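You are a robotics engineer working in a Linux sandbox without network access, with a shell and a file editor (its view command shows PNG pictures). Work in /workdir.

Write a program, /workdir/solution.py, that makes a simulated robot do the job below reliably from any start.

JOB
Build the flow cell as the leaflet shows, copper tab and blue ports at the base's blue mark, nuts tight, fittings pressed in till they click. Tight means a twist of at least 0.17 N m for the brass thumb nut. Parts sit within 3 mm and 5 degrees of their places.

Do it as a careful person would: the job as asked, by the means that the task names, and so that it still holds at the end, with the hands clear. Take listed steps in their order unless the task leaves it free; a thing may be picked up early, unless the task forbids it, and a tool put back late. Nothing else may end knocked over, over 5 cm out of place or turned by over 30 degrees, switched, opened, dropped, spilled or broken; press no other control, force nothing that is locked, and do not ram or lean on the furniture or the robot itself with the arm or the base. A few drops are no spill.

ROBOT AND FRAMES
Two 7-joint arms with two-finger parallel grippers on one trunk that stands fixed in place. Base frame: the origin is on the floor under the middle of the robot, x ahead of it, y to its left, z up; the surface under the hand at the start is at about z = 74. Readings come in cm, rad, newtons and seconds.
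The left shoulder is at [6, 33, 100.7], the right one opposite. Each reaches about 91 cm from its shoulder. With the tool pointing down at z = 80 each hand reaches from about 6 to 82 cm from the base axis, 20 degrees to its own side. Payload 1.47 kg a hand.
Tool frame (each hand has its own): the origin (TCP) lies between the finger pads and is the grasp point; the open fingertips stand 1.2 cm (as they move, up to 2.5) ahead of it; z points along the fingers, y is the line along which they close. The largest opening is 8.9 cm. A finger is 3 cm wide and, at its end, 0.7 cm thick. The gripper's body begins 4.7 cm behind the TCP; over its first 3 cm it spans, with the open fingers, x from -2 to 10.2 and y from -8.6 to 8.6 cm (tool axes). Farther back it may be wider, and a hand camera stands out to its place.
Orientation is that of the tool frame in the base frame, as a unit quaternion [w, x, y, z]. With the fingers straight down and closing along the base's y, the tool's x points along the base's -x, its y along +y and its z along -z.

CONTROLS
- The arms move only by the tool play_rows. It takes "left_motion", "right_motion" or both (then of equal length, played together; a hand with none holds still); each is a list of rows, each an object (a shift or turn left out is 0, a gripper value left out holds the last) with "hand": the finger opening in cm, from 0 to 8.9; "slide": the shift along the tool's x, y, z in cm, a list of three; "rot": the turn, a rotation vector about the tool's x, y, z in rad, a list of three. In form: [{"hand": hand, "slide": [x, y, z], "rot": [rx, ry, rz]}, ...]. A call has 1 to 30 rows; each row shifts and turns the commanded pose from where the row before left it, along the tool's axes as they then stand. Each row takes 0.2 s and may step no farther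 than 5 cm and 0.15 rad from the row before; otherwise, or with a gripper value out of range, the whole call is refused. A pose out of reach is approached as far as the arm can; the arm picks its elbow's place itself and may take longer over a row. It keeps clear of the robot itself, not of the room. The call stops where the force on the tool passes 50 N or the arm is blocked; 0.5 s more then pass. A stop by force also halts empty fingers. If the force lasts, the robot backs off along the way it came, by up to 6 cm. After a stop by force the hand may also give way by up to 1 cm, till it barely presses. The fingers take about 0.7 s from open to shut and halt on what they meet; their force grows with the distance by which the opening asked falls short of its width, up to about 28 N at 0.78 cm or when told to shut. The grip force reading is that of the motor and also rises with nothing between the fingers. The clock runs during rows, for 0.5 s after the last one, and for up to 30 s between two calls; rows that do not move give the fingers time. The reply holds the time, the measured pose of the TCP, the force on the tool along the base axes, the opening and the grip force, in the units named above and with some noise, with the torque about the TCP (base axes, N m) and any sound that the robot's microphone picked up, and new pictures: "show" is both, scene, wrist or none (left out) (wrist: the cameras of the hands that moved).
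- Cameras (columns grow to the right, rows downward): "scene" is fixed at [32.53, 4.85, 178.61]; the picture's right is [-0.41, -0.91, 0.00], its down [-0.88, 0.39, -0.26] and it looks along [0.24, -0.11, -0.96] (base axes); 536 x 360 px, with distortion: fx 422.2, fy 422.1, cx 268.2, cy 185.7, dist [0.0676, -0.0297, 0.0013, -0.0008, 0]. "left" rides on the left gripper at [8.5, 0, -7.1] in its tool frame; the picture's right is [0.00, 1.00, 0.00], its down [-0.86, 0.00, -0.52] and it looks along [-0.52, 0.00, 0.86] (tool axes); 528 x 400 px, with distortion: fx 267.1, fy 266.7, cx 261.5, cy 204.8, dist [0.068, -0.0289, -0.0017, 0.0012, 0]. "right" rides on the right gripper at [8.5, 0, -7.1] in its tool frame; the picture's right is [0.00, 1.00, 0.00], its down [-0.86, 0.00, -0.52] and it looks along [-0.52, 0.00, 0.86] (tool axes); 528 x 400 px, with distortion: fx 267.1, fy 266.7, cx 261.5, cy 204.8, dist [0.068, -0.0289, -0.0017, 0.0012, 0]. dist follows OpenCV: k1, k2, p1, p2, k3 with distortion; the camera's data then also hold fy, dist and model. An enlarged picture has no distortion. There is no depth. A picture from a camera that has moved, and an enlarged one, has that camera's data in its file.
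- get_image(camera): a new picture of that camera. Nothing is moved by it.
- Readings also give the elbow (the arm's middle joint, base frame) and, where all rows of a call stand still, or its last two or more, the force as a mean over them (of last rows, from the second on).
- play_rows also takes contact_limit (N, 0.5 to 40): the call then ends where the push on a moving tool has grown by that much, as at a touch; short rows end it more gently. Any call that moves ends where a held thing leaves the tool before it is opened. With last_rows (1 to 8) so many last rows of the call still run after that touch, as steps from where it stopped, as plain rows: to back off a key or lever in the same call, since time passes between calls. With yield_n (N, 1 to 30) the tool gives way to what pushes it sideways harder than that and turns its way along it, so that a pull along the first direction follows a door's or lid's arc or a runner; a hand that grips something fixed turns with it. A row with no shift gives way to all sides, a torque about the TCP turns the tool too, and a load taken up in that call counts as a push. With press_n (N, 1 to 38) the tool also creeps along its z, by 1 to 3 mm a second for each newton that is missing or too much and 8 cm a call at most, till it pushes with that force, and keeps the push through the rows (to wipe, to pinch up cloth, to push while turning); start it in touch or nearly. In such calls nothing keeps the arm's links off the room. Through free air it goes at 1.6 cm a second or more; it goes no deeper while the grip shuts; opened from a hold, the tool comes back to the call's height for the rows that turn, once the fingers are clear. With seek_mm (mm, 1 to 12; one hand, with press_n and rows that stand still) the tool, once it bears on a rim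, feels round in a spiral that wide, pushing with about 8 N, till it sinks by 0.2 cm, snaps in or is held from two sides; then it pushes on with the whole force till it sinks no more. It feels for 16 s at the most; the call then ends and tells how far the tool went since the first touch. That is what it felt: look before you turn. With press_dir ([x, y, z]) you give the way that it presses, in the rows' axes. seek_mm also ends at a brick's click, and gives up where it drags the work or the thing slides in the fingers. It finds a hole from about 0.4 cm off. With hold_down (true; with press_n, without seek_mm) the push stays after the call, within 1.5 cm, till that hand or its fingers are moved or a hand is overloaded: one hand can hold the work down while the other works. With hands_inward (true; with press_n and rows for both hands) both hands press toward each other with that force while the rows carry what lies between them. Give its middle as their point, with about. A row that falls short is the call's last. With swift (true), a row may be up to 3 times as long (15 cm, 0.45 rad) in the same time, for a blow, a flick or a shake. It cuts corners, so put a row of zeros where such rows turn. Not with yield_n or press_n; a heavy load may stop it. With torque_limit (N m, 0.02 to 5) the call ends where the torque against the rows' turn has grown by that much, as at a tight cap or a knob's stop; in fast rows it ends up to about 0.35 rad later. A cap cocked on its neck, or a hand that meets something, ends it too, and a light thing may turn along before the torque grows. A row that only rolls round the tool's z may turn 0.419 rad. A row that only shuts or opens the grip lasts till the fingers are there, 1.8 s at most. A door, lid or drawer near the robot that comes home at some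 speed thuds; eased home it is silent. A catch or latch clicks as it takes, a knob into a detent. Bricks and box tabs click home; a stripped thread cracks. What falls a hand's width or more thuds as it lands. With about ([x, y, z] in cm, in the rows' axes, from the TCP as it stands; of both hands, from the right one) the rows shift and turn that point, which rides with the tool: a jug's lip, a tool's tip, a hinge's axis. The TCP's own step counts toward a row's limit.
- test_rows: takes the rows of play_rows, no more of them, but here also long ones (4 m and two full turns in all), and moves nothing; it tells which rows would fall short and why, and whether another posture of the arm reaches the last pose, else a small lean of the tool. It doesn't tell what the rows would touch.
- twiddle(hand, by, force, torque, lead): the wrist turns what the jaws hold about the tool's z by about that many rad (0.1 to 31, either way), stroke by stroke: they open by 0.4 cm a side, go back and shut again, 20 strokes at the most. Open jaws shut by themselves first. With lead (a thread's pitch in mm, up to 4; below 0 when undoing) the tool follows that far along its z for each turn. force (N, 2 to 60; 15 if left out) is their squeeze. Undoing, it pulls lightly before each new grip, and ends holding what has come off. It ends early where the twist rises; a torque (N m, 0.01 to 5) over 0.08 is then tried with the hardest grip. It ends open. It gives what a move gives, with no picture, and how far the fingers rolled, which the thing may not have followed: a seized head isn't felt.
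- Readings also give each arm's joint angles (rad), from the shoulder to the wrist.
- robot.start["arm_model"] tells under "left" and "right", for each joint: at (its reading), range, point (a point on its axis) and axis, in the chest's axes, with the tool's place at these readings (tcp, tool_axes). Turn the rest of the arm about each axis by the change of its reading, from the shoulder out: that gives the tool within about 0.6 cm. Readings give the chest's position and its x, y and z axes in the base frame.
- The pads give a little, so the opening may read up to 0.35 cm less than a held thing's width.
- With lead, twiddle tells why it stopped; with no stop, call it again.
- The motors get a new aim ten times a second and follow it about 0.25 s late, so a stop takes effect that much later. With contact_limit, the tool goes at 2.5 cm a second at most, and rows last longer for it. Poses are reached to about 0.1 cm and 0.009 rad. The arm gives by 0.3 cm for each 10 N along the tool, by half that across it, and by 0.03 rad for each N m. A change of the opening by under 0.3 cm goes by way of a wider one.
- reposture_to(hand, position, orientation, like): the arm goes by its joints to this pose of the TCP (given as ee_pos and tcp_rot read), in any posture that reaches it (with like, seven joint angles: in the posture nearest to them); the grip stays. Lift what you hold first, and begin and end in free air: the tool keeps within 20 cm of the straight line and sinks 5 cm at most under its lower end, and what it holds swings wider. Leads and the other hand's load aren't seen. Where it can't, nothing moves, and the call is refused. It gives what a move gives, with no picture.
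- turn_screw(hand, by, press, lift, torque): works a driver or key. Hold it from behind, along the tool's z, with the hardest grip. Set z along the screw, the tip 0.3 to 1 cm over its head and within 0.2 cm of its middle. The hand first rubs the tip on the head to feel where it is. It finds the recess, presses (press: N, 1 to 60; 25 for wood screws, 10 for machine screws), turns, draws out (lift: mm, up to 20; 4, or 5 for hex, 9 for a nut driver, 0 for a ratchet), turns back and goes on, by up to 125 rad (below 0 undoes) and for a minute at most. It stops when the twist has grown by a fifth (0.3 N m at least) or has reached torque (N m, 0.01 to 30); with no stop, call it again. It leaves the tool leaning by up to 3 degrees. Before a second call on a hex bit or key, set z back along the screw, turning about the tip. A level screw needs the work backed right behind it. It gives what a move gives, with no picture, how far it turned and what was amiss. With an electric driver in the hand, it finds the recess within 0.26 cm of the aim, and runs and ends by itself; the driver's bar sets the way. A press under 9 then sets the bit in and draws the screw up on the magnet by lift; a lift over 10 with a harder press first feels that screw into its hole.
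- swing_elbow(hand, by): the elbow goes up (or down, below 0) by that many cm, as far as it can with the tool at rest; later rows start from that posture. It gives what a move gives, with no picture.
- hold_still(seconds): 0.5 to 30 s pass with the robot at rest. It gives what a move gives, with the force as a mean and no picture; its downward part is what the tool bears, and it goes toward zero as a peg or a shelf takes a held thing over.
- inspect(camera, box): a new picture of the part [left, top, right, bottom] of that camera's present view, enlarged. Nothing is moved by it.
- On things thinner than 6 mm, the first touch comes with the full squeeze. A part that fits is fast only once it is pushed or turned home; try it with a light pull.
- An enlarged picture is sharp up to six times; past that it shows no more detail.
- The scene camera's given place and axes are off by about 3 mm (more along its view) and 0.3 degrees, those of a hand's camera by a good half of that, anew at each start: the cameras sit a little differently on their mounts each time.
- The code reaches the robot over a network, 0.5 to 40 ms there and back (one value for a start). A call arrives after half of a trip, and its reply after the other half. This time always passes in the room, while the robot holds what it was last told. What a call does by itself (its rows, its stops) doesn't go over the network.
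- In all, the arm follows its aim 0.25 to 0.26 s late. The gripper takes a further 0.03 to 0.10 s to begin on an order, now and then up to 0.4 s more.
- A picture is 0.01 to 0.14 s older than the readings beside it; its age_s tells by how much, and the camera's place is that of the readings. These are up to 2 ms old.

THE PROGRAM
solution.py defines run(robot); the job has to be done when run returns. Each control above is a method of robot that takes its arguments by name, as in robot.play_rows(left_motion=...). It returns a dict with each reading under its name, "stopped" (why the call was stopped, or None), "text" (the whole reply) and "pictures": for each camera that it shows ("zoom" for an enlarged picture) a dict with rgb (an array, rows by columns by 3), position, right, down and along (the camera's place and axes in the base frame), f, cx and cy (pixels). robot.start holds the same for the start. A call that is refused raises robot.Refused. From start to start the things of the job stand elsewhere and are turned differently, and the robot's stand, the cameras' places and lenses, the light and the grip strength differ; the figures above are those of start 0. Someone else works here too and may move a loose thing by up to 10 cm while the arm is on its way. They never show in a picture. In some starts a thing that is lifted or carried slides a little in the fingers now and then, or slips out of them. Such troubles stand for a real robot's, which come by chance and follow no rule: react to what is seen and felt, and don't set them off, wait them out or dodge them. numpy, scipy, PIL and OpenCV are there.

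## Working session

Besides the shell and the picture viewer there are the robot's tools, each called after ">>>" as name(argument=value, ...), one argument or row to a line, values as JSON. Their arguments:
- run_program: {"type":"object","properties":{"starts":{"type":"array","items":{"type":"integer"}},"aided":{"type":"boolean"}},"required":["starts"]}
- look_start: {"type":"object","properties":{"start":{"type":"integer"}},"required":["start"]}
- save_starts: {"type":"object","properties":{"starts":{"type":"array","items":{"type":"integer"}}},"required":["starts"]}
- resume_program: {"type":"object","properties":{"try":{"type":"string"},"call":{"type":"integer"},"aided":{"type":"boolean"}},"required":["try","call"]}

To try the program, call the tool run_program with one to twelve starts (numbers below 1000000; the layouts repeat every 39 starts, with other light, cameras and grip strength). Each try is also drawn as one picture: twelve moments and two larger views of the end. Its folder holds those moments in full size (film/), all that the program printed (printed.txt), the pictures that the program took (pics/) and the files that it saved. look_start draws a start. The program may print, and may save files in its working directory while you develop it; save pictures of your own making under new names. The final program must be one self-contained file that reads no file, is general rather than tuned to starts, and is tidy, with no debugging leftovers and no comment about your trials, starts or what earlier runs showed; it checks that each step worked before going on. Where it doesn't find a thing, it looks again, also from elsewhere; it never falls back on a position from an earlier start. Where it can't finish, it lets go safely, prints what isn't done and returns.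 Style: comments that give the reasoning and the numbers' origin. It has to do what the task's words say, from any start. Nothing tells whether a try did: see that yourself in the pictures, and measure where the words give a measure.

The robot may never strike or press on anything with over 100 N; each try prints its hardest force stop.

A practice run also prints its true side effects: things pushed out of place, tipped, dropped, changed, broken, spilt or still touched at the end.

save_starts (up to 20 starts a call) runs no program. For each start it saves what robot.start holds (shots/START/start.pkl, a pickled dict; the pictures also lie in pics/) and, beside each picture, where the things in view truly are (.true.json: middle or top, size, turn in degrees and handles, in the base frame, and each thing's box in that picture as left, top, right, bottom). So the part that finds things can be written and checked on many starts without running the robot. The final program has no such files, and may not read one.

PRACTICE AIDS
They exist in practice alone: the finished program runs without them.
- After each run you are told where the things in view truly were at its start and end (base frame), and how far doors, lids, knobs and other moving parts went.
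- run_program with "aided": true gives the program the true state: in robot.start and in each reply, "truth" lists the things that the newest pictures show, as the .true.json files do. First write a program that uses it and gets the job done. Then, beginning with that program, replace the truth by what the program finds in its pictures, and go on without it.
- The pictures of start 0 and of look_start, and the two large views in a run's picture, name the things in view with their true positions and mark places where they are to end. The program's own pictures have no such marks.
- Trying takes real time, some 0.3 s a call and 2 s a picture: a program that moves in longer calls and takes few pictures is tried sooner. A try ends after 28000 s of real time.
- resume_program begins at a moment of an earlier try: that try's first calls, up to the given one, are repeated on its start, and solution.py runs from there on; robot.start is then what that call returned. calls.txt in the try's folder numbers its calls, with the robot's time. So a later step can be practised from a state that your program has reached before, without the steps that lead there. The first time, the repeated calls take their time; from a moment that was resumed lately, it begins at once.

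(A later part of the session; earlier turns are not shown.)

>>> run_program(
  starts=[78,79,80,81,82,83,85,88,89,91,94,97],
  aided=true,
)

```text
start 78: the program ran to its end; ended at 2590 s after 983 calls; force stops 0; side effects: none; picture: runs/030_start78/film.png
truly, at the start (base frame, cm): cell base middle [58.4, -12.0, 78.2], turned 15.0 degrees; copper cathode middle [46.8, 16.8, 75.6], turned -177.0 degrees; black gasket middle [48.5, 8.9, 75.6], turned -177.0 degrees; white flow frame middle [69.7, 2.1, 75.9], turned 3.0 degrees; black gasket middle [59.4, 1.5, 75.6], turned 3.0 degrees; orange membrane middle [58.9, 9.5, 75.6], turned 3.0 degrees; black gasket middle [69.3, 10.1, 75.6], turned 3.0 degrees; white flow frame middle [49.0, 0.9, 75.9], turned -177.0 degrees; black gasket middle [58.4, 17.5, 75.6], turned 3.0 degrees; titanium anode middle [70.0, 18.2, 75.6], turned 3.0 degrees; carbon felt pad middle [49.4, -41.2, 74.5], turned -83.0 degrees; cell end plate middle [37.9, -22.1, 74.7], turned 92.0 degrees; brass thumb nut middle [45.7, -13.1, 74.8], turned 9.0 degrees; brass thumb nut middle [53.5, -22.2, 74.8], turned 69.0 degrees; brass thumb nut middle [64.1, -25.1, 74.8], turned 36.0 degrees; brass thumb nut middle [55.8, -39.1, 74.8], turned 66.0 degrees
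truly, at the end (base frame, cm): cell base middle [58.4, -12.3, 78.2], turned 15.0 degrees; copper cathode middle [57.3, -12.6, 76.1], turned -165.0 degrees; black gasket middle [58.4, -12.3, 76.4], turned -165.0 degrees; white flow frame middle [58.4, -12.3, 78.6], turned 15.0 degrees; black gasket middle [58.4, -12.4, 77.5], turned 15.0 degrees; orange membrane middle [58.4, -12.4, 77.8], turned 15.0 degrees; black gasket middle [58.4, -12.3, 79.2], turned 15.0 degrees; white flow frame middle [58.4, -12.4, 77.0], turned -165.0 degrees; black gasket middle [58.4, -12.4, 78.1], turned 15.0 degrees; titanium anode middle [59.6, -12.0, 79.5], turned 16.0 degrees; cell end plate middle [58.4, -12.3, 80.3], turned 15.0 degrees; brass thumb nut middle [54.7, -16.4, 81.8], turned -104.0 degrees; brass thumb nut middle [62.1, -8.3, 81.8], turned -21.0 degrees; brass thumb nut middle [53.2, -10.6, 81.9], turned 107.0 degrees; brass thumb nut middle [63.6, -14.0, 81.8], turned -78.0 degrees; blue hose fitting middle [57.4, -14.1, 85.5], turned -148.0 degrees
[274] the end plate is no longer in the right hand; looking again
[331] the fingers closed to 1.65 cm on the thumb nut; looking again
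[414] the thumb nut is no longer in the right hand; looking again
[516] the thumb nut is no longer in the right hand; looking again
[594] the thumb nut is no longer in the right hand; looking again
[794] the blue fitting is no longer in the right hand; looking again
[825] a blue fitting is not seen; looking again
[869] no blue fitting was found; looking again
[901] the blue fitting is not where it was; looking again
[925] the blue fitting is not where it was; looking again
[952] the fingers closed to 0.52 cm on the blue fitting; looking again
[982] the fingers closed to 0.53 cm on the blue fitting; looking again
~~~~~~~~~~~~~~~~~~~~~~~^^^^^^^^^^^^^
  File "solution.py", line 2315, in f
    if _T[0] > _CAP[0] or _CAP[1] < 0: raise KeyboardInterrupt('dev cap')
                                       ^^^^^^^^^^^^^^^^^^^^^^^^^^^^^^^^^^
KeyboardInterrupt: dev cap

[982] sim 2590 s, real 4364 s, cpu 945 s

start 79: the program ran to its end; ended at 1890 s after 692 calls; force stops 0; side effects: none; picture: runs/030_start79/film.png
truly, at the start (base frame, cm): cell base middle [58.6, -14.4, 78.2], turned -47.0 degrees; copper cathode middle [50.4, 15.5, 75.6], turned 176.0 degrees; black gasket middle [51.1, 7.4, 75.6], turned 176.0 degrees; white flow frame middle [71.3, -1.9, 75.9], turned -4.0 degrees; black gasket middle [60.9, -1.2, 75.6], turned -4.0 degrees; orange membrane middle [61.5, 6.7, 75.6], turned -4.0 degrees; black gasket middle [71.8, 6.1, 75.6], turned -4.0 degrees; white flow frame middle [50.6, -0.6, 75.9], turned 176.0 degrees; black gasket middle [62.0, 14.7, 75.6], turned -4.0 degrees; titanium anode middle [73.5, 14.0, 75.6], turned -4.0 degrees; carbon felt pad middle [90.4, -35.9, 74.5], turned -79.0 degrees; cell end plate middle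 [44.3, -29.9, 74.7], turned 81.0 degrees; brass thumb nut middle [74.0, -16.3, 74.8], turned 48.0 degrees; brass thumb nut middle [57.3, -27.2, 74.8], turned -164.0 degrees; brass thumb nut middle [62.5, -38.3, 74.8], turned 143.0 degrees; brass thumb nut middle [65.6, -33.3, 74.8], turned 49.0 degrees
truly, at the end (base frame, cm): cell base middle [58.6, -14.5, 78.2], turned -48.0 degrees; copper cathode middle [57.8, -13.6, 76.1], turned 132.0 degrees; black gasket middle [58.6, -14.5, 76.4], turned 131.0 degrees; white flow frame middle [58.6, -14.5, 78.6], turned -48.0 degrees; black gasket middle [58.6, -14.5, 77.5], turned -48.0 degrees; orange membrane middle [58.6, -14.5, 77.8], turned -48.0 degrees; black gasket middle [58.6, -14.5, 79.2], turned -48.0 degrees; white flow frame middle [58.6, -14.5, 77.0], turned 131.0 degrees; black gasket middle [58.6, -14.5, 78.1], turned -48.0 degrees; titanium anode middle [59.4, -15.4, 79.5], turned -48.0 degrees; carbon felt pad middle [58.7, -14.6, 76.8], turned 131.0 degrees; cell end plate middle [58.6, -14.6, 80.3], turned -48.0 degrees; brass thumb nut middle [57.8, -9.1, 81.9], turned 112.0 degrees; brass thumb nut middle [53.3, -13.1, 81.8], turned 69.0 degrees; brass thumb nut middle [63.9, -15.9, 81.8], turned 170.0 degrees; brass thumb nut middle [59.4, -19.9, 81.8], turned -124.0 degrees
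[177] the gasket is no longer in the left hand; looking again
[692] The cell is built.
[692] sim 1890 s, real 2687 s, cpu 300 s

start 80: the program ran to its end; ended at 2366 s after 886 calls; force stops 0; side effects: none; picture: runs/030_start80/film.png
truly, at the start (base frame, cm): cell base middle [65.6, -9.5, 78.2], turned 18.0 degrees; copper cathode middle [51.2, 19.6, 75.6], turned 175.0 degrees; black gasket middle [51.7, 11.5, 75.6], turned 175.0 degrees; white flow frame middle [71.8, 1.8, 75.9], turned -5.0 degrees; black gasket middle [61.4, 2.7, 75.6], turned -5.0 degrees; orange membrane middle [62.1, 10.7, 75.6], turned -5.0 degrees; black gasket middle [72.4, 9.8, 75.6], turned -5.0 degrees; white flow frame middle [51.0, 3.5, 75.9], turned 175.0 degrees; black gasket middle [62.7, 18.6, 75.6], turned -5.0 degrees; titanium anode middle [74.3, 17.7, 75.6], turned -5.0 degrees; carbon felt pad middle [48.9, -34.8, 74.5], turned -63.0 degrees; cell end plate middle [47.2, -20.1, 74.7], turned -172.0 degrees; brass thumb nut middle [61.6, -20.2, 74.8], turned 99.0 degrees; brass thumb nut middle [57.5, -26.3, 74.8], turned 88.0 degrees; brass thumb nut middle [62.5, -31.0, 74.8], turned -1.0 degrees; brass thumb nut middle [54.6, -33.0, 74.8], turned 29.0 degrees
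truly, at the end (base frame, cm): cell base middle [65.6, -9.6, 78.2], turned 18.0 degrees; copper cathode middle [64.5, -9.9, 76.1], turned -162.0 degrees; black gasket middle [65.7, -9.6, 76.4], turned -162.0 degrees; white flow frame middle [65.6, -9.6, 78.6], turned 18.0 degrees; black gasket middle [65.6, -9.6, 77.5], turned 18.0 degrees; orange membrane middle [65.6, -9.6, 77.8], turned 18.0 degrees; black gasket middle [65.6, -9.5, 79.2], turned 18.0 degrees; white flow frame middle [65.7, -9.6, 77.0], turned 18.0 degrees; black gasket middle [65.6, -9.6, 78.1], turned -162.0 degrees; titanium anode middle [66.8, -9.2, 79.5], turned 18.0 degrees; cell end plate middle [65.7, -9.6, 80.3], turned 18.0 degrees; brass thumb nut middle [60.3, -8.1, 81.8], turned -133.0 degrees; brass thumb nut middle [69.1, -5.3, 81.8], turned 109.0 degrees; brass thumb nut middle [70.9, -11.0, 81.8], turned -178.0 degrees; brass thumb nut middle [62.2, -13.8, 81.8], turned -66.0 degrees; blue hose fitting middle [63.8, -8.6, 81.9], turned 60.0 degrees
[42] the copper cathode is no longer in the right hand; looking again
[168] the flow frame is no longer in the right hand; looking again
[285] the gasket is no longer in the right hand; looking again
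[370] the flow frame is no longer in the left hand; looking again
[886] The cell is built.
[886] sim 2366 s, real 3712 s, cpu 489 s

start 81: the program ran to its end; ended at 2247 s after 843 calls; force stops 0; side effects: none; picture: runs/030_start81/film.png
truly, at the start (base frame, cm): cell base middle [51.9, -13.3, 78.2], turned 10.0 degrees; copper cathode middle [51.1, 20.0, 75.6], turned 174.0 degrees; black gasket middle [51.5, 11.9, 75.6], turned 174.0 degrees; white flow frame middle [71.5, 1.9, 75.9], turned -6.0 degrees; black gasket middle [61.1, 2.9, 75.6], turned -6.0 degrees; orange membrane middle [61.9, 10.9, 75.6], turned -6.0 degrees; black gasket middle [72.2, 9.9, 75.6], turned -6.0 degrees; white flow frame middle [50.8, 4.0, 75.9], turned 174.0 degrees; black gasket middle [62.7, 18.9, 75.6], turned -6.0 degrees; titanium anode middle [74.2, 17.7, 75.6], turned -6.0 degrees; carbon felt pad middle [52.2, -41.8, 74.5], turned 22.0 degrees; cell end plate middle [40.3, -31.9, 74.7], turned 81.0 degrees; brass thumb nut middle [63.6, -11.6, 74.8], turned -94.0 degrees; brass thumb nut middle [62.2, -21.0, 74.8], turned 83.0 degrees; brass thumb nut middle [59.0, -31.9, 74.8], turned 100.0 degrees; brass thumb nut middle [51.7, -34.0, 74.8], turned 31.0 degrees
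truly, at the end (base frame, cm): cell base middle [51.7, -13.5, 78.2], turned 10.0 degrees; copper cathode middle [50.6, -13.7, 76.1], turned -170.0 degrees; black gasket middle [51.8, -13.5, 76.4], turned -169.0 degrees; white flow frame middle [51.7, -13.5, 78.6], turned 11.0 degrees; black gasket middle [51.8, -13.5, 77.5], turned 10.0 degrees; orange membrane middle [51.7, -13.5, 77.8], turned 10.0 degrees; black gasket middle [51.8, -13.5, 79.2], turned 11.0 degrees; white flow frame middle [51.7, -13.5, 77.0], turned 11.0 degrees; black gasket middle [51.8, -13.5, 78.1], turned 11.0 degrees; titanium anode middle [53.0, -13.3, 79.5], turned 11.0 degrees; cell end plate middle [51.7, -13.5, 80.3], turned 11.0 degrees; brass thumb nut middle [46.7, -11.4, 81.9], turned -24.0 degrees; brass thumb nut middle [56.8, -15.6, 81.8], turned -72.0 degrees; brass thumb nut middle [55.7, -9.7, 81.8], turned 175.0 degrees; brass thumb nut middle [47.8, -17.3, 81.8], turned -29.0 degrees; blue hose fitting middle [50.0, -12.3, 81.9], turned 70.0 degrees
[116] the flow frame is no longer in the right hand; looking again
[172] the flow frame is no longer in the right hand; looking again
[449] the thumb nut is no longer in the right hand; looking again
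[843] The cell is built.
[843] sim 2246 s, real 3479 s, cpu 482 s

start 82: the program ran to its end; ended at 2687 s after 1045 calls; force stops 0; side effects: none; picture: runs/030_start82/film.png
truly, at the start (base frame, cm): cell base middle [56.0, -7.9, 78.2], turned -89.0 degrees; copper cathode middle [51.2, 19.5, 75.6], turned -180.0 degrees; black gasket middle [52.4, 11.5, 75.6], turned -180.0 degrees; white flow frame middle [73.2, 3.5, 75.9], turned 0.0 degrees; black gasket middle [62.8, 3.5, 75.6], turned 0.0 degrees; orange membrane middle [62.8, 11.5, 75.6], turned 0.0 degrees; black gasket middle [73.2, 11.5, 75.6], turned 0.0 degrees; white flow frame middle [52.4, 3.5, 75.9], turned -180.0 degrees; black gasket middle [62.8, 19.5, 75.6], turned 0.0 degrees; titanium anode middle [74.4, 19.5, 75.6], turned 0.0 degrees; carbon felt pad middle [58.3, -32.2, 74.5], turned -36.0 degrees; cell end plate middle [38.9, -8.8, 74.7], turned -56.0 degrees; brass thumb nut middle [63.9, -16.8, 74.8], turned 76.0 degrees; brass thumb nut middle [51.7, -28.2, 74.8], turned 86.0 degrees; brass thumb nut middle [66.7, -41.8, 74.8], turned 88.0 degrees; brass thumb nut middle [52.7, -37.7, 74.8], turned -168.0 degrees
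truly, at the end (base frame, cm): cell base middle [55.8, -8.3, 78.2], turned -89.0 degrees; copper cathode middle [55.8, -7.1, 76.1], turned 90.0 degrees; black gasket middle [55.9, -8.2, 76.4], turned -89.0 degrees; white flow frame middle [55.9, -8.2, 78.6], turned -89.0 degrees; black gasket middle [55.9, -8.2, 77.5], turned 91.0 degrees; orange membrane middle [55.9, -8.2, 77.8], turned 90.0 degrees; black gasket middle [55.8, -8.2, 79.2], turned 90.0 degrees; white flow frame middle [55.9, -8.3, 77.0], turned -89.0 degrees; black gasket middle [55.8, -8.2, 78.1], turned 91.0 degrees; titanium anode middle [55.9, -9.4, 79.5], turned -89.0 degrees; cell end plate middle [55.8, -8.3, 80.3], turned -89.0 degrees; brass thumb nut middle [52.9, -12.9, 81.8], turned -51.0 degrees; brass thumb nut middle [52.8, -3.7, 81.8], turned -25.0 degrees; brass thumb nut middle [58.8, -3.6, 81.9], turned 64.0 degrees; brass thumb nut middle [58.9, -12.8, 81.8], turned -134.0 degrees; blue hose fitting middle [54.3, -6.9, 81.9], turned 11.0 degrees
[185] the gasket is no longer in the right hand; looking again
[276] the flow frame is no longer in the right hand; looking again
[451] the thumb nut is no longer in the right hand; looking again
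[532] the thumb nut is no longer in the right hand; looking again
[811] the red fitting is no longer in the right hand; looking again
[843] a red fitting is not seen; looking again
[947] injected, but still held; looking again
[1045] The cell is built.
[1045] sim 2687 s, real 4125 s, cpu 649 s

start 83: the program ran to its end; ended at 2251 s after 857 calls; force stops 0; side effects: none; picture: runs/030_start83/film.png
truly, at the start (base frame, cm): cell base middle [51.7, -10.4, 78.2], turned 167.0 degrees; copper cathode middle [43.1, 23.5, 75.6], turned 176.0 degrees; black gasket middle [43.8, 15.5, 75.6], turned 176.0 degrees; white flow frame middle [64.0, 6.1, 75.9], turned -4.0 degrees; black gasket middle [53.6, 6.8, 75.6], turned -4.0 degrees; orange membrane middle [54.2, 14.8, 75.6], turned -4.0 degrees; black gasket middle [64.5, 14.1, 75.6], turned -4.0 degrees; white flow frame middle [43.2, 7.5, 75.9], turned 176.0 degrees; black gasket middle [54.7, 22.8, 75.6], turned -4.0 degrees; titanium anode middle [66.3, 22.0, 75.6], turned -4.0 degrees; carbon felt pad middle [56.1, -37.5, 74.5], turned 177.0 degrees; cell end plate middle [50.7, -25.4, 74.7], turned -112.0 degrees; brass thumb nut middle [70.2, -13.9, 74.8], turned -78.0 degrees; brass thumb nut middle [61.2, -22.7, 74.8], turned 69.0 degrees; brass thumb nut middle [60.5, -32.2, 74.8], turned 104.0 degrees; brass thumb nut middle [63.7, -37.1, 74.8], turned 2.0 degrees
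truly, at the end (base frame, cm): cell base middle [51.6, -10.4, 78.2], turned 167.0 degrees; copper cathode middle [52.8, -10.7, 76.1], turned -13.0 degrees; black gasket middle [51.6, -10.4, 76.4], turned 167.0 degrees; white flow frame middle [51.6, -10.4, 78.6], turned -13.0 degrees; black gasket middle [51.6, -10.4, 77.5], turned -13.0 degrees; orange membrane middle [51.6, -10.4, 77.8], turned -13.0 degrees; black gasket middle [51.6, -10.4, 79.2], turned -13.0 degrees; white flow frame middle [51.6, -10.4, 77.0], turned 167.0 degrees; black gasket middle [51.6, -10.4, 78.1], turned -13.0 degrees; titanium anode middle [50.4, -10.1, 79.5], turned 167.0 degrees; cell end plate middle [51.5, -10.4, 80.3], turned 167.0 degrees; brass thumb nut middle [55.4, -14.4, 81.8], turned -114.0 degrees; brass thumb nut middle [46.4, -12.3, 81.8], turned 88.0 degrees; brass thumb nut middle [56.7, -8.5, 81.8], turned -31.0 degrees; brass thumb nut middle [47.8, -6.4, 81.8], turned -121.0 degrees; blue hose fitting middle [53.3, -9.2, 81.9], turned -13.0 degrees
[583] the red fitting is no longer in the right hand; looking again
[710] the blue fitting is no longer in the right hand; looking again
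[776] the fingers closed to 0.55 cm on the blue fitting; looking again
[857] The cell is built.
[857] sim 2251 s, real 3258 s, cpu 396 s

start 85: the program ran to its end; ended at 2463 s after 927 calls; force stops 0; side effects: none; picture: runs/030_start85/film.png
truly, at the start (base frame, cm): cell base middle [53.3, -11.2, 78.2], turned -144.0 degrees; copper cathode middle [45.7, 17.7, 75.6], turned -179.0 degrees; black gasket middle [47.1, 9.7, 75.6], turned -179.0 degrees; white flow frame middle [68.0, 2.2, 75.9], turned 1.0 degrees; black gasket middle [57.6, 2.0, 75.6], turned 1.0 degrees; orange membrane middle [57.5, 10.0, 75.6], turned 1.0 degrees; black gasket middle [67.8, 10.2, 75.6], turned 1.0 degrees; white flow frame middle [47.2, 1.7, 75.9], turned -179.0 degrees; black gasket middle [57.3, 18.0, 75.6], turned 1.0 degrees; titanium anode middle [68.9, 18.2, 75.6], turned 1.0 degrees; carbon felt pad middle [39.5, -40.7, 74.5], turned 100.0 degrees; cell end plate middle [44.7, -28.4, 74.7], turned 136.0 degrees; brass thumb nut middle [68.4, -8.3, 74.8], turned 11.0 degrees; brass thumb nut middle [65.9, -21.7, 74.8], turned -164.0 degrees; brass thumb nut middle [64.3, -39.6, 74.8], turned 93.0 degrees; brass thumb nut middle [55.6, -40.6, 74.8], turned -74.0 degrees
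truly, at the end (base frame, cm): cell base middle [53.2, -11.2, 78.2], turned -146.0 degrees; copper cathode middle [54.2, -10.6, 76.1], turned 34.0 degrees; black gasket middle [53.2, -11.2, 76.4], turned -146.0 degrees; white flow frame middle [53.2, -11.3, 78.6], turned 34.0 degrees; black gasket middle [53.2, -11.2, 77.5], turned 34.0 degrees; orange membrane middle [53.2, -11.2, 77.8], turned 34.0 degrees; black gasket middle [53.2, -11.2, 79.2], turned 34.0 degrees; white flow frame middle [53.2, -11.2, 77.0], turned -146.0 degrees; black gasket middle [53.2, -11.2, 78.1], turned 34.0 degrees; titanium anode middle [52.2, -11.9, 79.5], turned -146.0 degrees; cell end plate middle [53.1, -11.2, 80.3], turned -146.0 degrees; brass thumb nut middle [58.7, -11.1, 81.8], turned -34.0 degrees; brass thumb nut middle [47.7, -11.3, 81.8], turned 35.0 degrees; brass thumb nut middle [51.1, -16.3, 81.8], turned 146.0 degrees; brass thumb nut middle [55.3, -6.1, 81.8], turned 100.0 degrees; blue hose fitting middle [55.2, -11.6, 81.9], turned -8.0 degrees
[60] the gasket is no longer in the right hand; looking again
[196] the gasket is no longer in the right hand; looking again
[279] the flow frame is no longer in the right hand; looking again
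[578] the thumb nut is no longer in the right hand; looking again
[615] there was no room to grasp the thumb nut; looking again
[926] The cell is built.
[926] sim 2463 s, real 4250 s, cpu 823 s

start 88: the program ran to its end; ended at 1936 s after 756 calls; force stops 0; side effects: none; picture: runs/030_start88/film.png
truly, at the start (base frame, cm): cell base middle [63.7, -8.7, 78.2], turned 162.0 degrees; copper cathode middle [50.0, 23.4, 75.6], turned 175.0 degrees; black gasket middle [50.4, 15.4, 75.6], turned 175.0 degrees; white flow frame middle [70.4, 5.4, 75.9], turned -5.0 degrees; black gasket middle [60.0, 6.4, 75.6], turned -5.0 degrees; orange membrane middle [60.8, 14.4, 75.6], turned -5.0 degrees; black gasket middle [71.1, 13.4, 75.6], turned -5.0 degrees; white flow frame middle [49.7, 7.4, 75.9], turned 175.0 degrees; black gasket middle [61.5, 22.3, 75.6], turned -5.0 degrees; titanium anode middle [73.1, 21.2, 75.6], turned -5.0 degrees; carbon felt pad middle [45.1, -27.5, 74.5], turned 149.0 degrees; cell end plate middle [43.6, -15.0, 74.7], turned -139.0 degrees; brass thumb nut middle [54.6, -21.9, 74.8], turned -59.0 degrees; brass thumb nut middle [51.7, -29.5, 74.8], turned 89.0 degrees; brass thumb nut middle [63.9, -27.2, 74.8], turned 177.0 degrees; brass thumb nut middle [55.3, -34.3, 74.8], turned 32.0 degrees
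truly, at the end (base frame, cm): 
[98] the flow frame is no longer in the right hand; looking again
[350] the end plate is no longer in the right hand; looking again
[438] the thumb nut is no longer in the right hand; looking again
[518] the thumb nut is no longer in the right hand; looking again
[632] the thumb nut is no longer in the right hand; looking again
[669] there was no room to grasp the thumb nut; looking again
[700] there was no room to grasp the thumb nut; looking again
[728] there was no room to grasp the thumb nut; looking again
[756] there was no room to grasp the thumb nut; looking again
~~~~~~~~~~~~~~~~~~~~~~~^^^^^^^^^^^^^
  File "solution.py", line 2315, in f
    if _T[0] > _CAP[0] or _CAP[1] < 0: raise KeyboardInterrupt('dev cap')
                                       ^^^^^^^^^^^^^^^^^^^^^^^^^^^^^^^^^^
KeyboardInterrupt: dev cap

[756] sim 1936 s, real 3828 s, cpu 1102 s

start 89: the program ran to its end; ended at 2407 s after 921 calls; force stops 0; side effects: none; picture: runs/030_start89/film.png
truly, at the start (base frame, cm): cell base middle [67.4, -9.3, 78.2], turned 157.0 degrees; copper cathode middle [47.3, 21.3, 75.6], turned -176.0 degrees; black gasket middle [49.0, 13.4, 75.6], turned -176.0 degrees; white flow frame middle [70.2, 6.7, 75.9], turned 4.0 degrees; black gasket middle [59.9, 6.1, 75.6], turned 4.0 degrees; orange membrane middle [59.4, 14.0, 75.6], turned 4.0 degrees; black gasket middle [69.7, 14.7, 75.6], turned 4.0 degrees; white flow frame middle [49.5, 5.4, 75.9], turned -176.0 degrees; black gasket middle [58.8, 22.0, 75.6], turned 4.0 degrees; titanium anode middle [70.4, 22.8, 75.6], turned 4.0 degrees; carbon felt pad middle [50.2, -28.1, 74.5], turned -15.0 degrees; cell end plate middle [48.9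, -8.7, 74.7], turned 105.0 degrees; brass thumb nut middle [54.2, -22.6, 74.8], turned 19.0 degrees; brass thumb nut middle [62.1, -21.9, 74.8], turned 57.0 degrees; brass thumb nut middle [56.5, -29.2, 74.8], turned -106.0 degrees; brass thumb nut middle [56.2, -41.2, 74.8], turned 100.0 degrees
truly, at the end (base frame, cm): cell base middle [65.2, -9.4, 78.2], turned 156.0 degrees; copper cathode middle [66.3, -9.9, 76.1], turned -24.0 degrees; black gasket middle [65.3, -9.4, 76.4], turned 156.0 degrees; white flow frame middle [65.3, -9.5, 78.6], turned -24.0 degrees; black gasket middle [65.3, -9.5, 77.5], turned -24.0 degrees; orange membrane middle [65.3, -9.4, 77.8], turned -24.0 degrees; black gasket middle [65.3, -9.4, 79.2], turned -24.0 degrees; white flow frame middle [65.3, -9.4, 77.0], turned 156.0 degrees; black gasket middle [65.3, -9.5, 78.1], turned -24.0 degrees; titanium anode middle [64.1, -9.0, 79.5], turned 156.0 degrees; cell end plate middle [65.3, -9.5, 80.3], turned 156.0 degrees; brass thumb nut middle [70.7, -8.6, 81.8], turned -154.0 degrees; brass thumb nut middle [68.2, -14.1, 81.8], turned 42.0 degrees; brass thumb nut middle [59.8, -10.3, 81.8], turned -85.0 degrees; brass thumb nut middle [62.3, -4.8, 81.8], turned -93.0 degrees; blue hose fitting middle [66.0, -11.4, 81.9], turned -148.0 degrees
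[334] the end plate is no longer in the right hand; looking again
[513] injected, but still held; looking again
[732] the blue fitting is no longer in the right hand; looking again
[764] a blue fitting is not seen; looking again
[858] no blue fitting was found; looking again
[921] The cell is built.
[921] sim 2407 s, real 3622 s, cpu 529 s

start 91: the program ran to its end; ended at 1696 s after 653 calls; force stops 0; side effects: none; picture: runs/030_start91/film.png
truly, at the start (base frame, cm): cell base middle [61.1, -10.8, 78.2], turned 26.0 degrees; copper cathode middle [50.1, 22.5, 75.6], turned 170.0 degrees; black gasket middle [49.8, 14.4, 75.6], turned 170.0 degrees; white flow frame middle [68.8, 2.8, 75.9], turned -10.0 degrees; black gasket middle [58.6, 4.7, 75.6], turned -10.0 degrees; orange membrane middle [60.0, 12.5, 75.6], turned -10.0 degrees; black gasket middle [70.3, 10.7, 75.6], turned -10.0 degrees; white flow frame middle [48.4, 6.6, 75.9], turned 170.0 degrees; black gasket middle [61.5, 20.4, 75.6], turned -10.0 degrees; titanium anode middle [72.9, 18.3, 75.6], turned -10.0 degrees; carbon felt pad middle [41.2, -34.2, 74.5], turned 46.0 degrees; cell end plate middle [39.7, -16.7, 74.7], turned 83.0 degrees; brass thumb nut middle [51.2, -25.7, 74.8], turned 155.0 degrees; brass thumb nut middle [60.5, -23.5, 74.8], turned 128.0 degrees; brass thumb nut middle [57.8, -33.8, 74.8], turned 53.0 degrees; brass thumb nut middle [56.6, -44.4, 74.8], turned 25.0 degrees
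truly, at the end (base frame, cm): cell base middle [61.0, -10.8, 78.2], turned 25.0 degrees; copper cathode middle [60.0, -11.3, 76.1], turned -154.0 degrees; black gasket middle [61.1, -10.8, 76.4], turned -154.0 degrees; white flow frame middle [61.1, -10.8, 78.6], turned 25.0 degrees; black gasket middle [61.0, -10.8, 77.5], turned 25.0 degrees; orange membrane middle [61.1, -10.9, 77.8], turned 25.0 degrees; black gasket middle [61.1, -10.8, 79.2], turned 26.0 degrees; white flow frame middle [61.1, -10.9, 77.0], turned -155.0 degrees; black gasket middle [61.1, -10.8, 78.1], turned 25.0 degrees; titanium anode middle [62.2, -10.3, 79.5], turned 25.0 degrees; cell end plate middle [61.1, -10.8, 80.3], turned 26.0 degrees; brass thumb nut middle [58.2, -15.5, 81.8], turned 65.0 degrees; brass thumb nut middle [66.5, -11.6, 81.8], turned 28.0 degrees; brass thumb nut middle [63.9, -6.2, 81.8], turned 80.0 degrees; brass thumb nut middle [55.6, -10.1, 81.9], turned 26.0 degrees; blue hose fitting middle [60.4, -12.8, 81.9], turned 144.0 degrees
[653] The cell is built.
[653] sim 1696 s, real 2423 s, cpu 192 s

start 94: the program ran to its end; ended at 2530 s after 903 calls; force stops 0; side effects: none; picture: runs/030_start94/film.png
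truly, at the start (base frame, cm): cell base middle [63.8, -20.7, 78.2], turned 144.0 degrees; copper cathode middle [50.1, 9.7, 75.6], turned -180.0 degrees; black gasket middle [51.3, 1.7, 75.6], turned -180.0 degrees; white flow frame middle [72.1, -6.3, 75.9], turned 0.0 degrees; black gasket middle [61.7, -6.3, 75.6], turned 0.0 degrees; orange membrane middle [61.7, 1.7, 75.6], turned 0.0 degrees; black gasket middle [72.1, 1.7, 75.6], turned 0.0 degrees; white flow frame middle [51.3, -6.3, 75.9], turned -180.0 degrees; black gasket middle [61.7, 9.7, 75.6], turned 0.0 degrees; titanium anode middle [73.3, 9.7, 75.6], turned 0.0 degrees; carbon felt pad middle [54.5, -34.8, 74.5], turned -52.0 degrees; cell end plate middle [40.8, -26.8, 74.7], turned 61.0 degrees; brass thumb nut middle [60.2, -34.9, 74.8], turned 130.0 degrees; brass thumb nut middle [57.0, -43.7, 74.8], turned 88.0 degrees; brass thumb nut middle [40.5, -40.8, 74.8], turned 29.0 degrees; brass thumb nut middle [74.5, -50.6, 74.8], turned 147.0 degrees
truly, at the end (base frame, cm): cell base middle [63.7, -20.8, 78.2], turned 145.0 degrees; copper cathode middle [64.7, -21.5, 76.1], turned -35.0 degrees; black gasket middle [63.7, -20.8, 76.4], turned 145.0 degrees; white flow frame middle [63.6, -20.8, 78.6], turned -35.0 degrees; black gasket middle [63.7, -20.8, 77.5], turned -35.0 degrees; orange membrane middle [63.7, -20.8, 77.8], turned -35.0 degrees; black gasket middle [63.7, -20.8, 79.2], turned -35.0 degrees; white flow frame middle [63.7, -20.8, 77.0], turned 145.0 degrees; black gasket middle [63.6, -20.8, 78.1], turned -35.0 degrees; titanium anode middle [62.6, -20.1, 79.5], turned 145.0 degrees; carbon felt pad middle [63.8, -20.8, 76.8], turned -35.0 degrees; cell end plate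 middle [63.7, -20.8, 80.3], turned 145.0 degrees; brass thumb nut middle [61.6, -15.7, 81.8], turned -14.0 degrees; brass thumb nut middle [58.2, -20.6, 81.8], turned 93.0 degrees; brass thumb nut middle [69.1, -21.0, 81.8], turned -105.0 degrees; brass thumb nut middle [65.7, -25.9, 81.8], turned -154.0 degrees
[40] the copper cathode is no longer in the right hand; looking again
[194] the gasket is no longer in the right hand; looking again
[258] the membrane is no longer in the right hand; looking again
[335] the flow frame is no longer in the right hand; looking again
[397] the gasket is no longer in the right hand; looking again
[438] the titanium anode is no longer in the left hand; looking again
[492] the titanium anode is no longer in the right hand; looking again
[610] the thumb nut is no longer in the right hand; looking again
[903] The cell is built.
[903] sim 2530 s, real 4267 s, cpu 769 s

start 97: the program ran to its end; ended at 2224 s after 819 calls; force stops 0; side effects: none; picture: runs/030_start97/film.png
truly, at the start (base frame, cm): cell base middle [57.3, -14.9, 78.2], turned -9.0 degrees; copper cathode middle [43.4, 22.3, 75.6], turned 173.0 degrees; black gasket middle [43.7, 14.2, 75.6], turned 173.0 degrees; white flow frame middle [63.4, 3.8, 75.9], turned -7.0 degrees; black gasket middle [53.1, 5.0, 75.6], turned -7.0 degrees; orange membrane middle [54.0, 13.0, 75.6], turned -7.0 degrees; black gasket middle [64.4, 11.7, 75.6], turned -7.0 degrees; white flow frame middle [42.8, 6.2, 75.9], turned 173.0 degrees; black gasket middle [55.0, 20.9, 75.6], turned -7.0 degrees; titanium anode middle [66.5, 19.6, 75.6], turned -7.0 degrees; carbon felt pad middle [38.9, -30.3, 74.5], turned 80.0 degrees; cell end plate middle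 [39.5, -14.3, 74.7], turned -105.0 degrees; brass thumb nut middle [64.5, -5.2, 74.8], turned -171.0 degrees; brass thumb nut middle [62.0, -29.2, 74.8], turned -30.0 degrees; brass thumb nut middle [45.2, -27.1, 74.8], turned 55.0 degrees; brass thumb nut middle [52.6, -34.2, 74.8], turned 124.0 degrees
truly, at the end (base frame, cm): cell base middle [57.3, -15.0, 78.2], turned -7.0 degrees; copper cathode middle [56.1, -14.9, 76.1], turned 173.0 degrees; black gasket middle [57.3, -15.0, 76.4], turned 173.0 degrees; white flow frame middle [57.3, -15.0, 78.6], turned -7.0 degrees; black gasket middle [57.3, -15.0, 77.5], turned -7.0 degrees; orange membrane middle [57.3, -15.0, 77.8], turned -7.0 degrees; black gasket middle [57.3, -15.0, 79.2], turned -7.0 degrees; white flow frame middle [57.3, -15.0, 77.0], turned 173.0 degrees; black gasket middle [57.3, -15.0, 78.1], turned -7.0 degrees; titanium anode middle [58.5, -15.1, 79.5], turned -7.0 degrees; cell end plate middle [57.3, -15.0, 80.3], turned -7.0 degrees; brass thumb nut middle [53.1, -11.5, 81.9], turned -97.0 degrees; brass thumb nut middle [61.4, -18.6, 81.8], turned 137.0 degrees; brass thumb nut middle [52.3, -17.4, 81.8], turned -66.0 degrees; brass thumb nut middle [62.2, -12.6, 81.9], turned -170.0 degrees; blue hose fitting middle [56.0, -13.4, 82.0], turned 121.0 degrees
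[39] the copper cathode is no longer in the right hand; looking again
[81] the copper cathode is no longer in the right hand; looking again
[220] the gasket is no longer in the right hand; looking again
[265] the gasket is no longer in the right hand; looking again
[819] The cell is built.
[819] sim 2224 s, real 3350 s, cpu 437 s
```

```bash
cd /workdir; for s in 78 88; do echo == $s; grep -E "PRINT|STRAY|CHOOSE|INJECT|REFUSED" runs/030_start$s/log.txt | cut -c1-210 | tail -32; done; grep -c INJECT runs/030_*/log.txt | tr '\n' ' '; grep -c "no longer" runs/030_*/printed.txt | tr '\n' ' '
```

```text
== 78
[547 1220s] CHOOSE thumb nut (63.68 -13.86 81.66 y1.4 t0.0) fallen right (63.68 -13.86 84.46 y16.4 t0.0) w2.5  direct cpu 2.7
[581 1386s] CHOOSE thumb nut (64.18 -25.21 74.00 y0.0 t0.0)  right (64.18 -25.21 76.80 y15.0 t0.0) w2.5  direct cpu 3.9
[592 1408s] INJECT thumb nut play_rows [ 53.31 -10.44  87.02]
[594 1411s] PRINT the thumb nut is no longer in the right hand; looking again
[625 1485s] STRAY thumb nut [ 53.21 -10.5   84.24] 70 14 cpu 76 ('(53.25 -10.55 81.67 y0.1 t0.8) T1', '0.76', 'truth d [-0.05  0.04 -0.07] yaw 44.0 tilt 0')
[625 1485s] CHOOSE thumb nut (53.25 -10.53 81.67 y0.1 t0.0) fallen right (53.25 -10.53 84.47 y30.1 t0.0) w2.5  direct cpu 4.3
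[722 1974s] CHOOSE red fitting (65.61 -41.79 74.00 y0.0 t0.0)  right (65.61 -41.79 78.30 y-15.0 t0.0) w1.3  direct cpu 3.2
[743 2008s] CHOOSE red fitting (86.69 -37.15 74.00 y0.0 t0.0)  right (86.31 -37.38 78.31 y-150.0 t32.0) w1.3  via (64.00 -36.00 74.00 y0.0 t0.0) cpu 11.1
[752 2039s]    REFUSED reposture_to it found no way there; nothing moved [ 66.7 -36.4  90. ] [ 0.04  0.85  0.01  0.97 -0.27  1.63 -0.35] [-0.13  0.99 -0.02  0.86  0.39  0.93  2.  ]
[762 2056s] CHOOSE red fitting (64.00 -36.00 74.00 y-165.0 t0.0)  right (64.00 -36.00 78.30 y-0.0 t0.0) w1.3  direct cpu 2.0
[783 2086s] CHOOSE blue fitting (71.25 -31.49 74.70 y0.0 t0.0)  right (71.25 -31.49 79.00 y0.0 t0.0) w1.3  direct cpu 1.8
[792 2101s] INJECT blue fitting play_rows [ 57.46 -14.21  90.  ]
[794 2103s] PRINT the blue fitting is no longer in the right hand; looking again
[825 2158s] STRAY blue fitting [ 57.45 -14.21  84.08] 70 14 cpu 30 None
[825 2158s] PRINT a blue fitting is not seen; looking again
[853 2244s] STRAY blue fitting [ 57.45 -14.21  84.08] 70 14 cpu 30 None
[853 2244s] CHOOSE blue fitting (72.09 -9.04 74.00 y0.0 t0.0)  right (71.95 -9.08 78.29 y15.0 t4.0) w1.3  direct cpu 8.2
[869 2295s] PRINT no blue fitting was found; looking again
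[898 2348s] STRAY blue fitting [ 57.45 -14.21  84.08] 70 14 cpu 29 ('(63.56 22.57 77.50 y-48.7 t36.5) T143', '0.51', None)
[898 2348s] STRAY blue fitting [63.56 22.57 77.5 ] 3 14 cpu 13 ('(61.66 22.84 77.76 y-147.5 t41.8) T138', '0.50', None)
[898 2348s] CHOOSE blue fitting (61.66 22.84 77.76 y-147.5 t41.8) fallen right (62.40 22.10 78.43 y-10.7 t37.0) w1.3 odd via (46.35 -24.00 74.63 y-90.0 t90.0) cpu 52.3
[901 2382s] PRINT the blue fitting is not where it was; looking again
[922 2413s] STRAY blue fitting [61.66 22.84 77.76] 70 10 cpu 17 ('(62.22 23.59 75.10 y-59.8 t24.0) T24', '0.50', None)
[922 2413s] CHOOSE blue fitting (62.22 23.59 75.10 y-59.8 t24.0) fallen right (62.13 22.27 79.09 y86.1 t35.0) w1.3 odd via (36.00 20.00 74.00 y0.0 t0.0) cpu 19.4
[925 2449s] PRINT the blue fitting is not where it was; looking again
[946 2479s] STRAY blue fitting [62.22 23.59 75.1 ] 70 10 cpu 18 ('(62.02 24.11 74.97 y-32.5 t45.5) T46', '0.51', None)
[946 2479s] CHOOSE blue fitting (62.02 24.11 74.97 y-32.5 t45.5) fallen right (62.91 22.83 78.23 y-6.6 t24.0) w1.3 odd via (36.00 20.00 74.00 y0.0 t0.0) cpu 23.9
[952 2517s] PRINT the fingers closed to 0.52 cm on the blue fitting; looking again
[976 2551s] STRAY blue fitting [62.04 23.98 74.97] 3 10 cpu 11 ('(63.70 22.56 77.50 y-48.2 t38.9) T141', '0.53', None)
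[976 2551s] CHOOSE blue fitting (63.70 22.56 77.50 y-48.2 t38.9) fallen right (62.57 22.46 78.52 y-20.1 t29.8) w1.3 odd via (46.35 -24.00 74.65 y-90.0 t90.0) cpu 53.8
[982 2590s] PRINT the fingers closed to 0.53 cm on the blue fitting; looking again
[982 2590s] PRINT sim 2590 s, real 4364 s, cpu 945 s
== 88
[302 581s] CHOOSE titanium anode (71.90 21.23 75.50 y-5.7 t0.0)  left (71.07 21.32 77.71 y-5.7 t55.0) w5.0  via (60.00 6.32 75.50 y174.6 t0.0) cpu 2.5
[319 614s] CHOOSE titanium anode (60.00 6.32 75.50 y-5.4 t0.0)  right (60.00 6.32 77.45 y-5.4 t0.0) w5.0  direct cpu 0.2
[339 650s] CHOOSE end plate (43.61 -15.19 74.00 y-138.5 t0.0)  right (43.61 -15.19 76.40 y41.5 t0.0) w5.4  direct cpu 0.2
[348 666s] INJECT end plate reposture_to [ 52.48 -12.05  91.47]
[350 669s] PRINT the end plate is no longer in the right hand; looking again
[381 736s] STRAY end plate [ 53.02 -15.38  74.  ] 3 14 cpu 35 ('(53.10 -15.34 74.52 y-131.4 t7.2) T7', '0.79', 'truth d [-0.04  0.11 -0.01] yaw -131.0 tilt 7')
[381 736s] CHOOSE end plate (53.10 -15.34 74.52 y-131.4 t7.2) fallen right (52.81 -15.67 76.88 y48.6 t12.0) w5.4 odd via (44.00 -16.00 74.00 y0.0 t0.0) cpu 3.0
[406 807s] STRAY end plate [ 44. -16.  74.] 6 4 cpu 13 ('(43.98 -15.96 74.06 y-135.1 t0.1) T0', '0.78', 'truth d [ 0.02  0.06 -0.06] yaw -135.0 tilt 0')
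[406 807s] CHOOSE end plate (43.98 -15.96 74.00 y-135.1 t0.0) fallen right (43.98 -15.96 76.40 y44.9 t0.0) w5.4  direct cpu 0.3
[425 850s] CHOOSE thumb nut (51.77 -29.58 74.00 y0.0 t0.0)  right (51.77 -29.58 76.80 y0.0 t0.0) w2.5  direct cpu 2.6
[436 872s] INJECT thumb nut play_rows [69.1  -7.37 87.01]
[438 874s] PRINT the thumb nut is no longer in the right hand; looking again
[469 942s] STRAY thumb nut [69.03 -7.31 84.36] 70 14 cpu 42 ('(69.09 -7.38 81.66 y60.9 t1.9) T2', '0.68', 'truth d [-0.08  0.06 -0.06] yaw 119.0 tilt 0')
[469 942s] CHOOSE thumb nut (69.07 -7.36 81.66 y60.9 t0.0) fallen right (69.07 -7.36 84.46 y15.9 t0.0) w2.5  direct cpu 2.2
[505 1112s] CHOOSE thumb nut (55.35 -34.47 74.00 y0.0 t0.0)  right (55.35 -34.47 76.80 y45.0 t0.0) w2.5  direct cpu 3.6
[516 1136s] INJECT thumb nut play_rows [ 58.48 -10.28  86.91]
[518 1139s] PRINT the thumb nut is no longer in the right hand; looking again
[549 1207s] STRAY thumb nut [ 58.58 -10.15  84.23] 70 14 cpu 42 ('(58.53 -10.24 81.65 y-0.0 t1.1) T1', '0.73', 'truth d [-0.02  0.12 -0.05] yaw 12.0 tilt 0')
[549 1207s] CHOOSE thumb nut (58.52 -10.22 81.65 y-0.0 t0.0) fallen right (58.52 -10.22 84.45 y30.0 t0.0) w2.5  direct cpu 2.4
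[585 1380s] CHOOSE thumb nut (54.61 -22.08 74.00 y0.0 t0.0)  right (54.61 -22.08 76.80 y15.0 t0.0) w2.5  direct cpu 2.6
[621 1533s] CHOOSE thumb nut (63.98 -27.31 74.00 y0.0 t0.0)  right (63.98 -27.31 76.80 y0.0 t0.0) w2.5  direct cpu 4.1
[630 1555s] INJECT thumb nut play_rows [ 67.24 -13.17  90.  ]
[632 1557s] PRINT the thumb nut is no longer in the right hand; looking again
[663 1631s] STRAY thumb nut [ 75.42 -12.34  74.  ] 3 14 cpu 21 ('(75.44 -12.19 75.62 y-179.9 t1.0) T179', '0.77', 'truth d [-0.06  0.09 -0.02] yaw -117.0 tilt 180')
[669 1675s] PRINT there was no room to grasp the thumb nut; looking again
[700 1754s] STRAY thumb nut [ 74.25 -10.63  74.  ] 3 14 cpu 26 ('(74.26 -10.64 75.61 y-179.8 t0.2) T180', '0.67', 'truth d [ 0.04  0.15 -0.01] yaw -114.0 tilt 180')
[700 1754s] PRINT there was no room to grasp the thumb nut; looking again
[728 1845s] STRAY thumb nut [ 74.26 -10.6   74.  ] 3 14 cpu 14 ('(74.28 -10.62 75.62 y179.9 t0.5) T179', '0.73', 'truth d [ 0.02  0.13 -0.02] yaw -114.0 tilt 180')
[728 1845s] PRINT there was no room to grasp the thumb nut; looking again
[756 1936s] STRAY thumb nut [ 74.31 -10.7   74.  ] 3 14 cpu 13 ('(74.28 -10.63 75.61 y180.0 t0.5) T179', '0.71', 'truth d [ 0.02  0.12 -0.01] yaw -114.0 tilt 180')
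[756 1936s] PRINT there was no room to grasp the thumb nut; looking again
[756 1936s] PRINT sim 1936 s, real 3828 s, cpu 1102 s
runs/030_start78/log.txt:4 runs/030_start79/log.txt:1 runs/030_start80/log.txt:0 runs/030_start81/log.txt:0 runs/030_start82/log.txt:4 runs/030_start83/log.txt:2 runs/030_start85/log.txt:2 runs/030_start88/log.txt:4 runs/030_start89/log.txt:3 runs/030_start91/log.txt:0 runs/030_start94/log.txt:3 runs/030_start97/log.txt:2 runs/030_start78/printed.txt:5 runs/030_start79/printed.txt:1 runs/030_start80/printed.txt:4 runs/030_start81/printed.txt:3 runs/030_start82/printed.txt:5 runs/030_start83/printed.txt:2 runs/030_start85/printed.txt:4 runs/030_start88/printed.txt:5 runs/030_start89/printed.txt:2 runs/030_start91/printed.txt:0 runs/030_start94/printed.txt:8 runs/030_start97/printed.txt:4 
```

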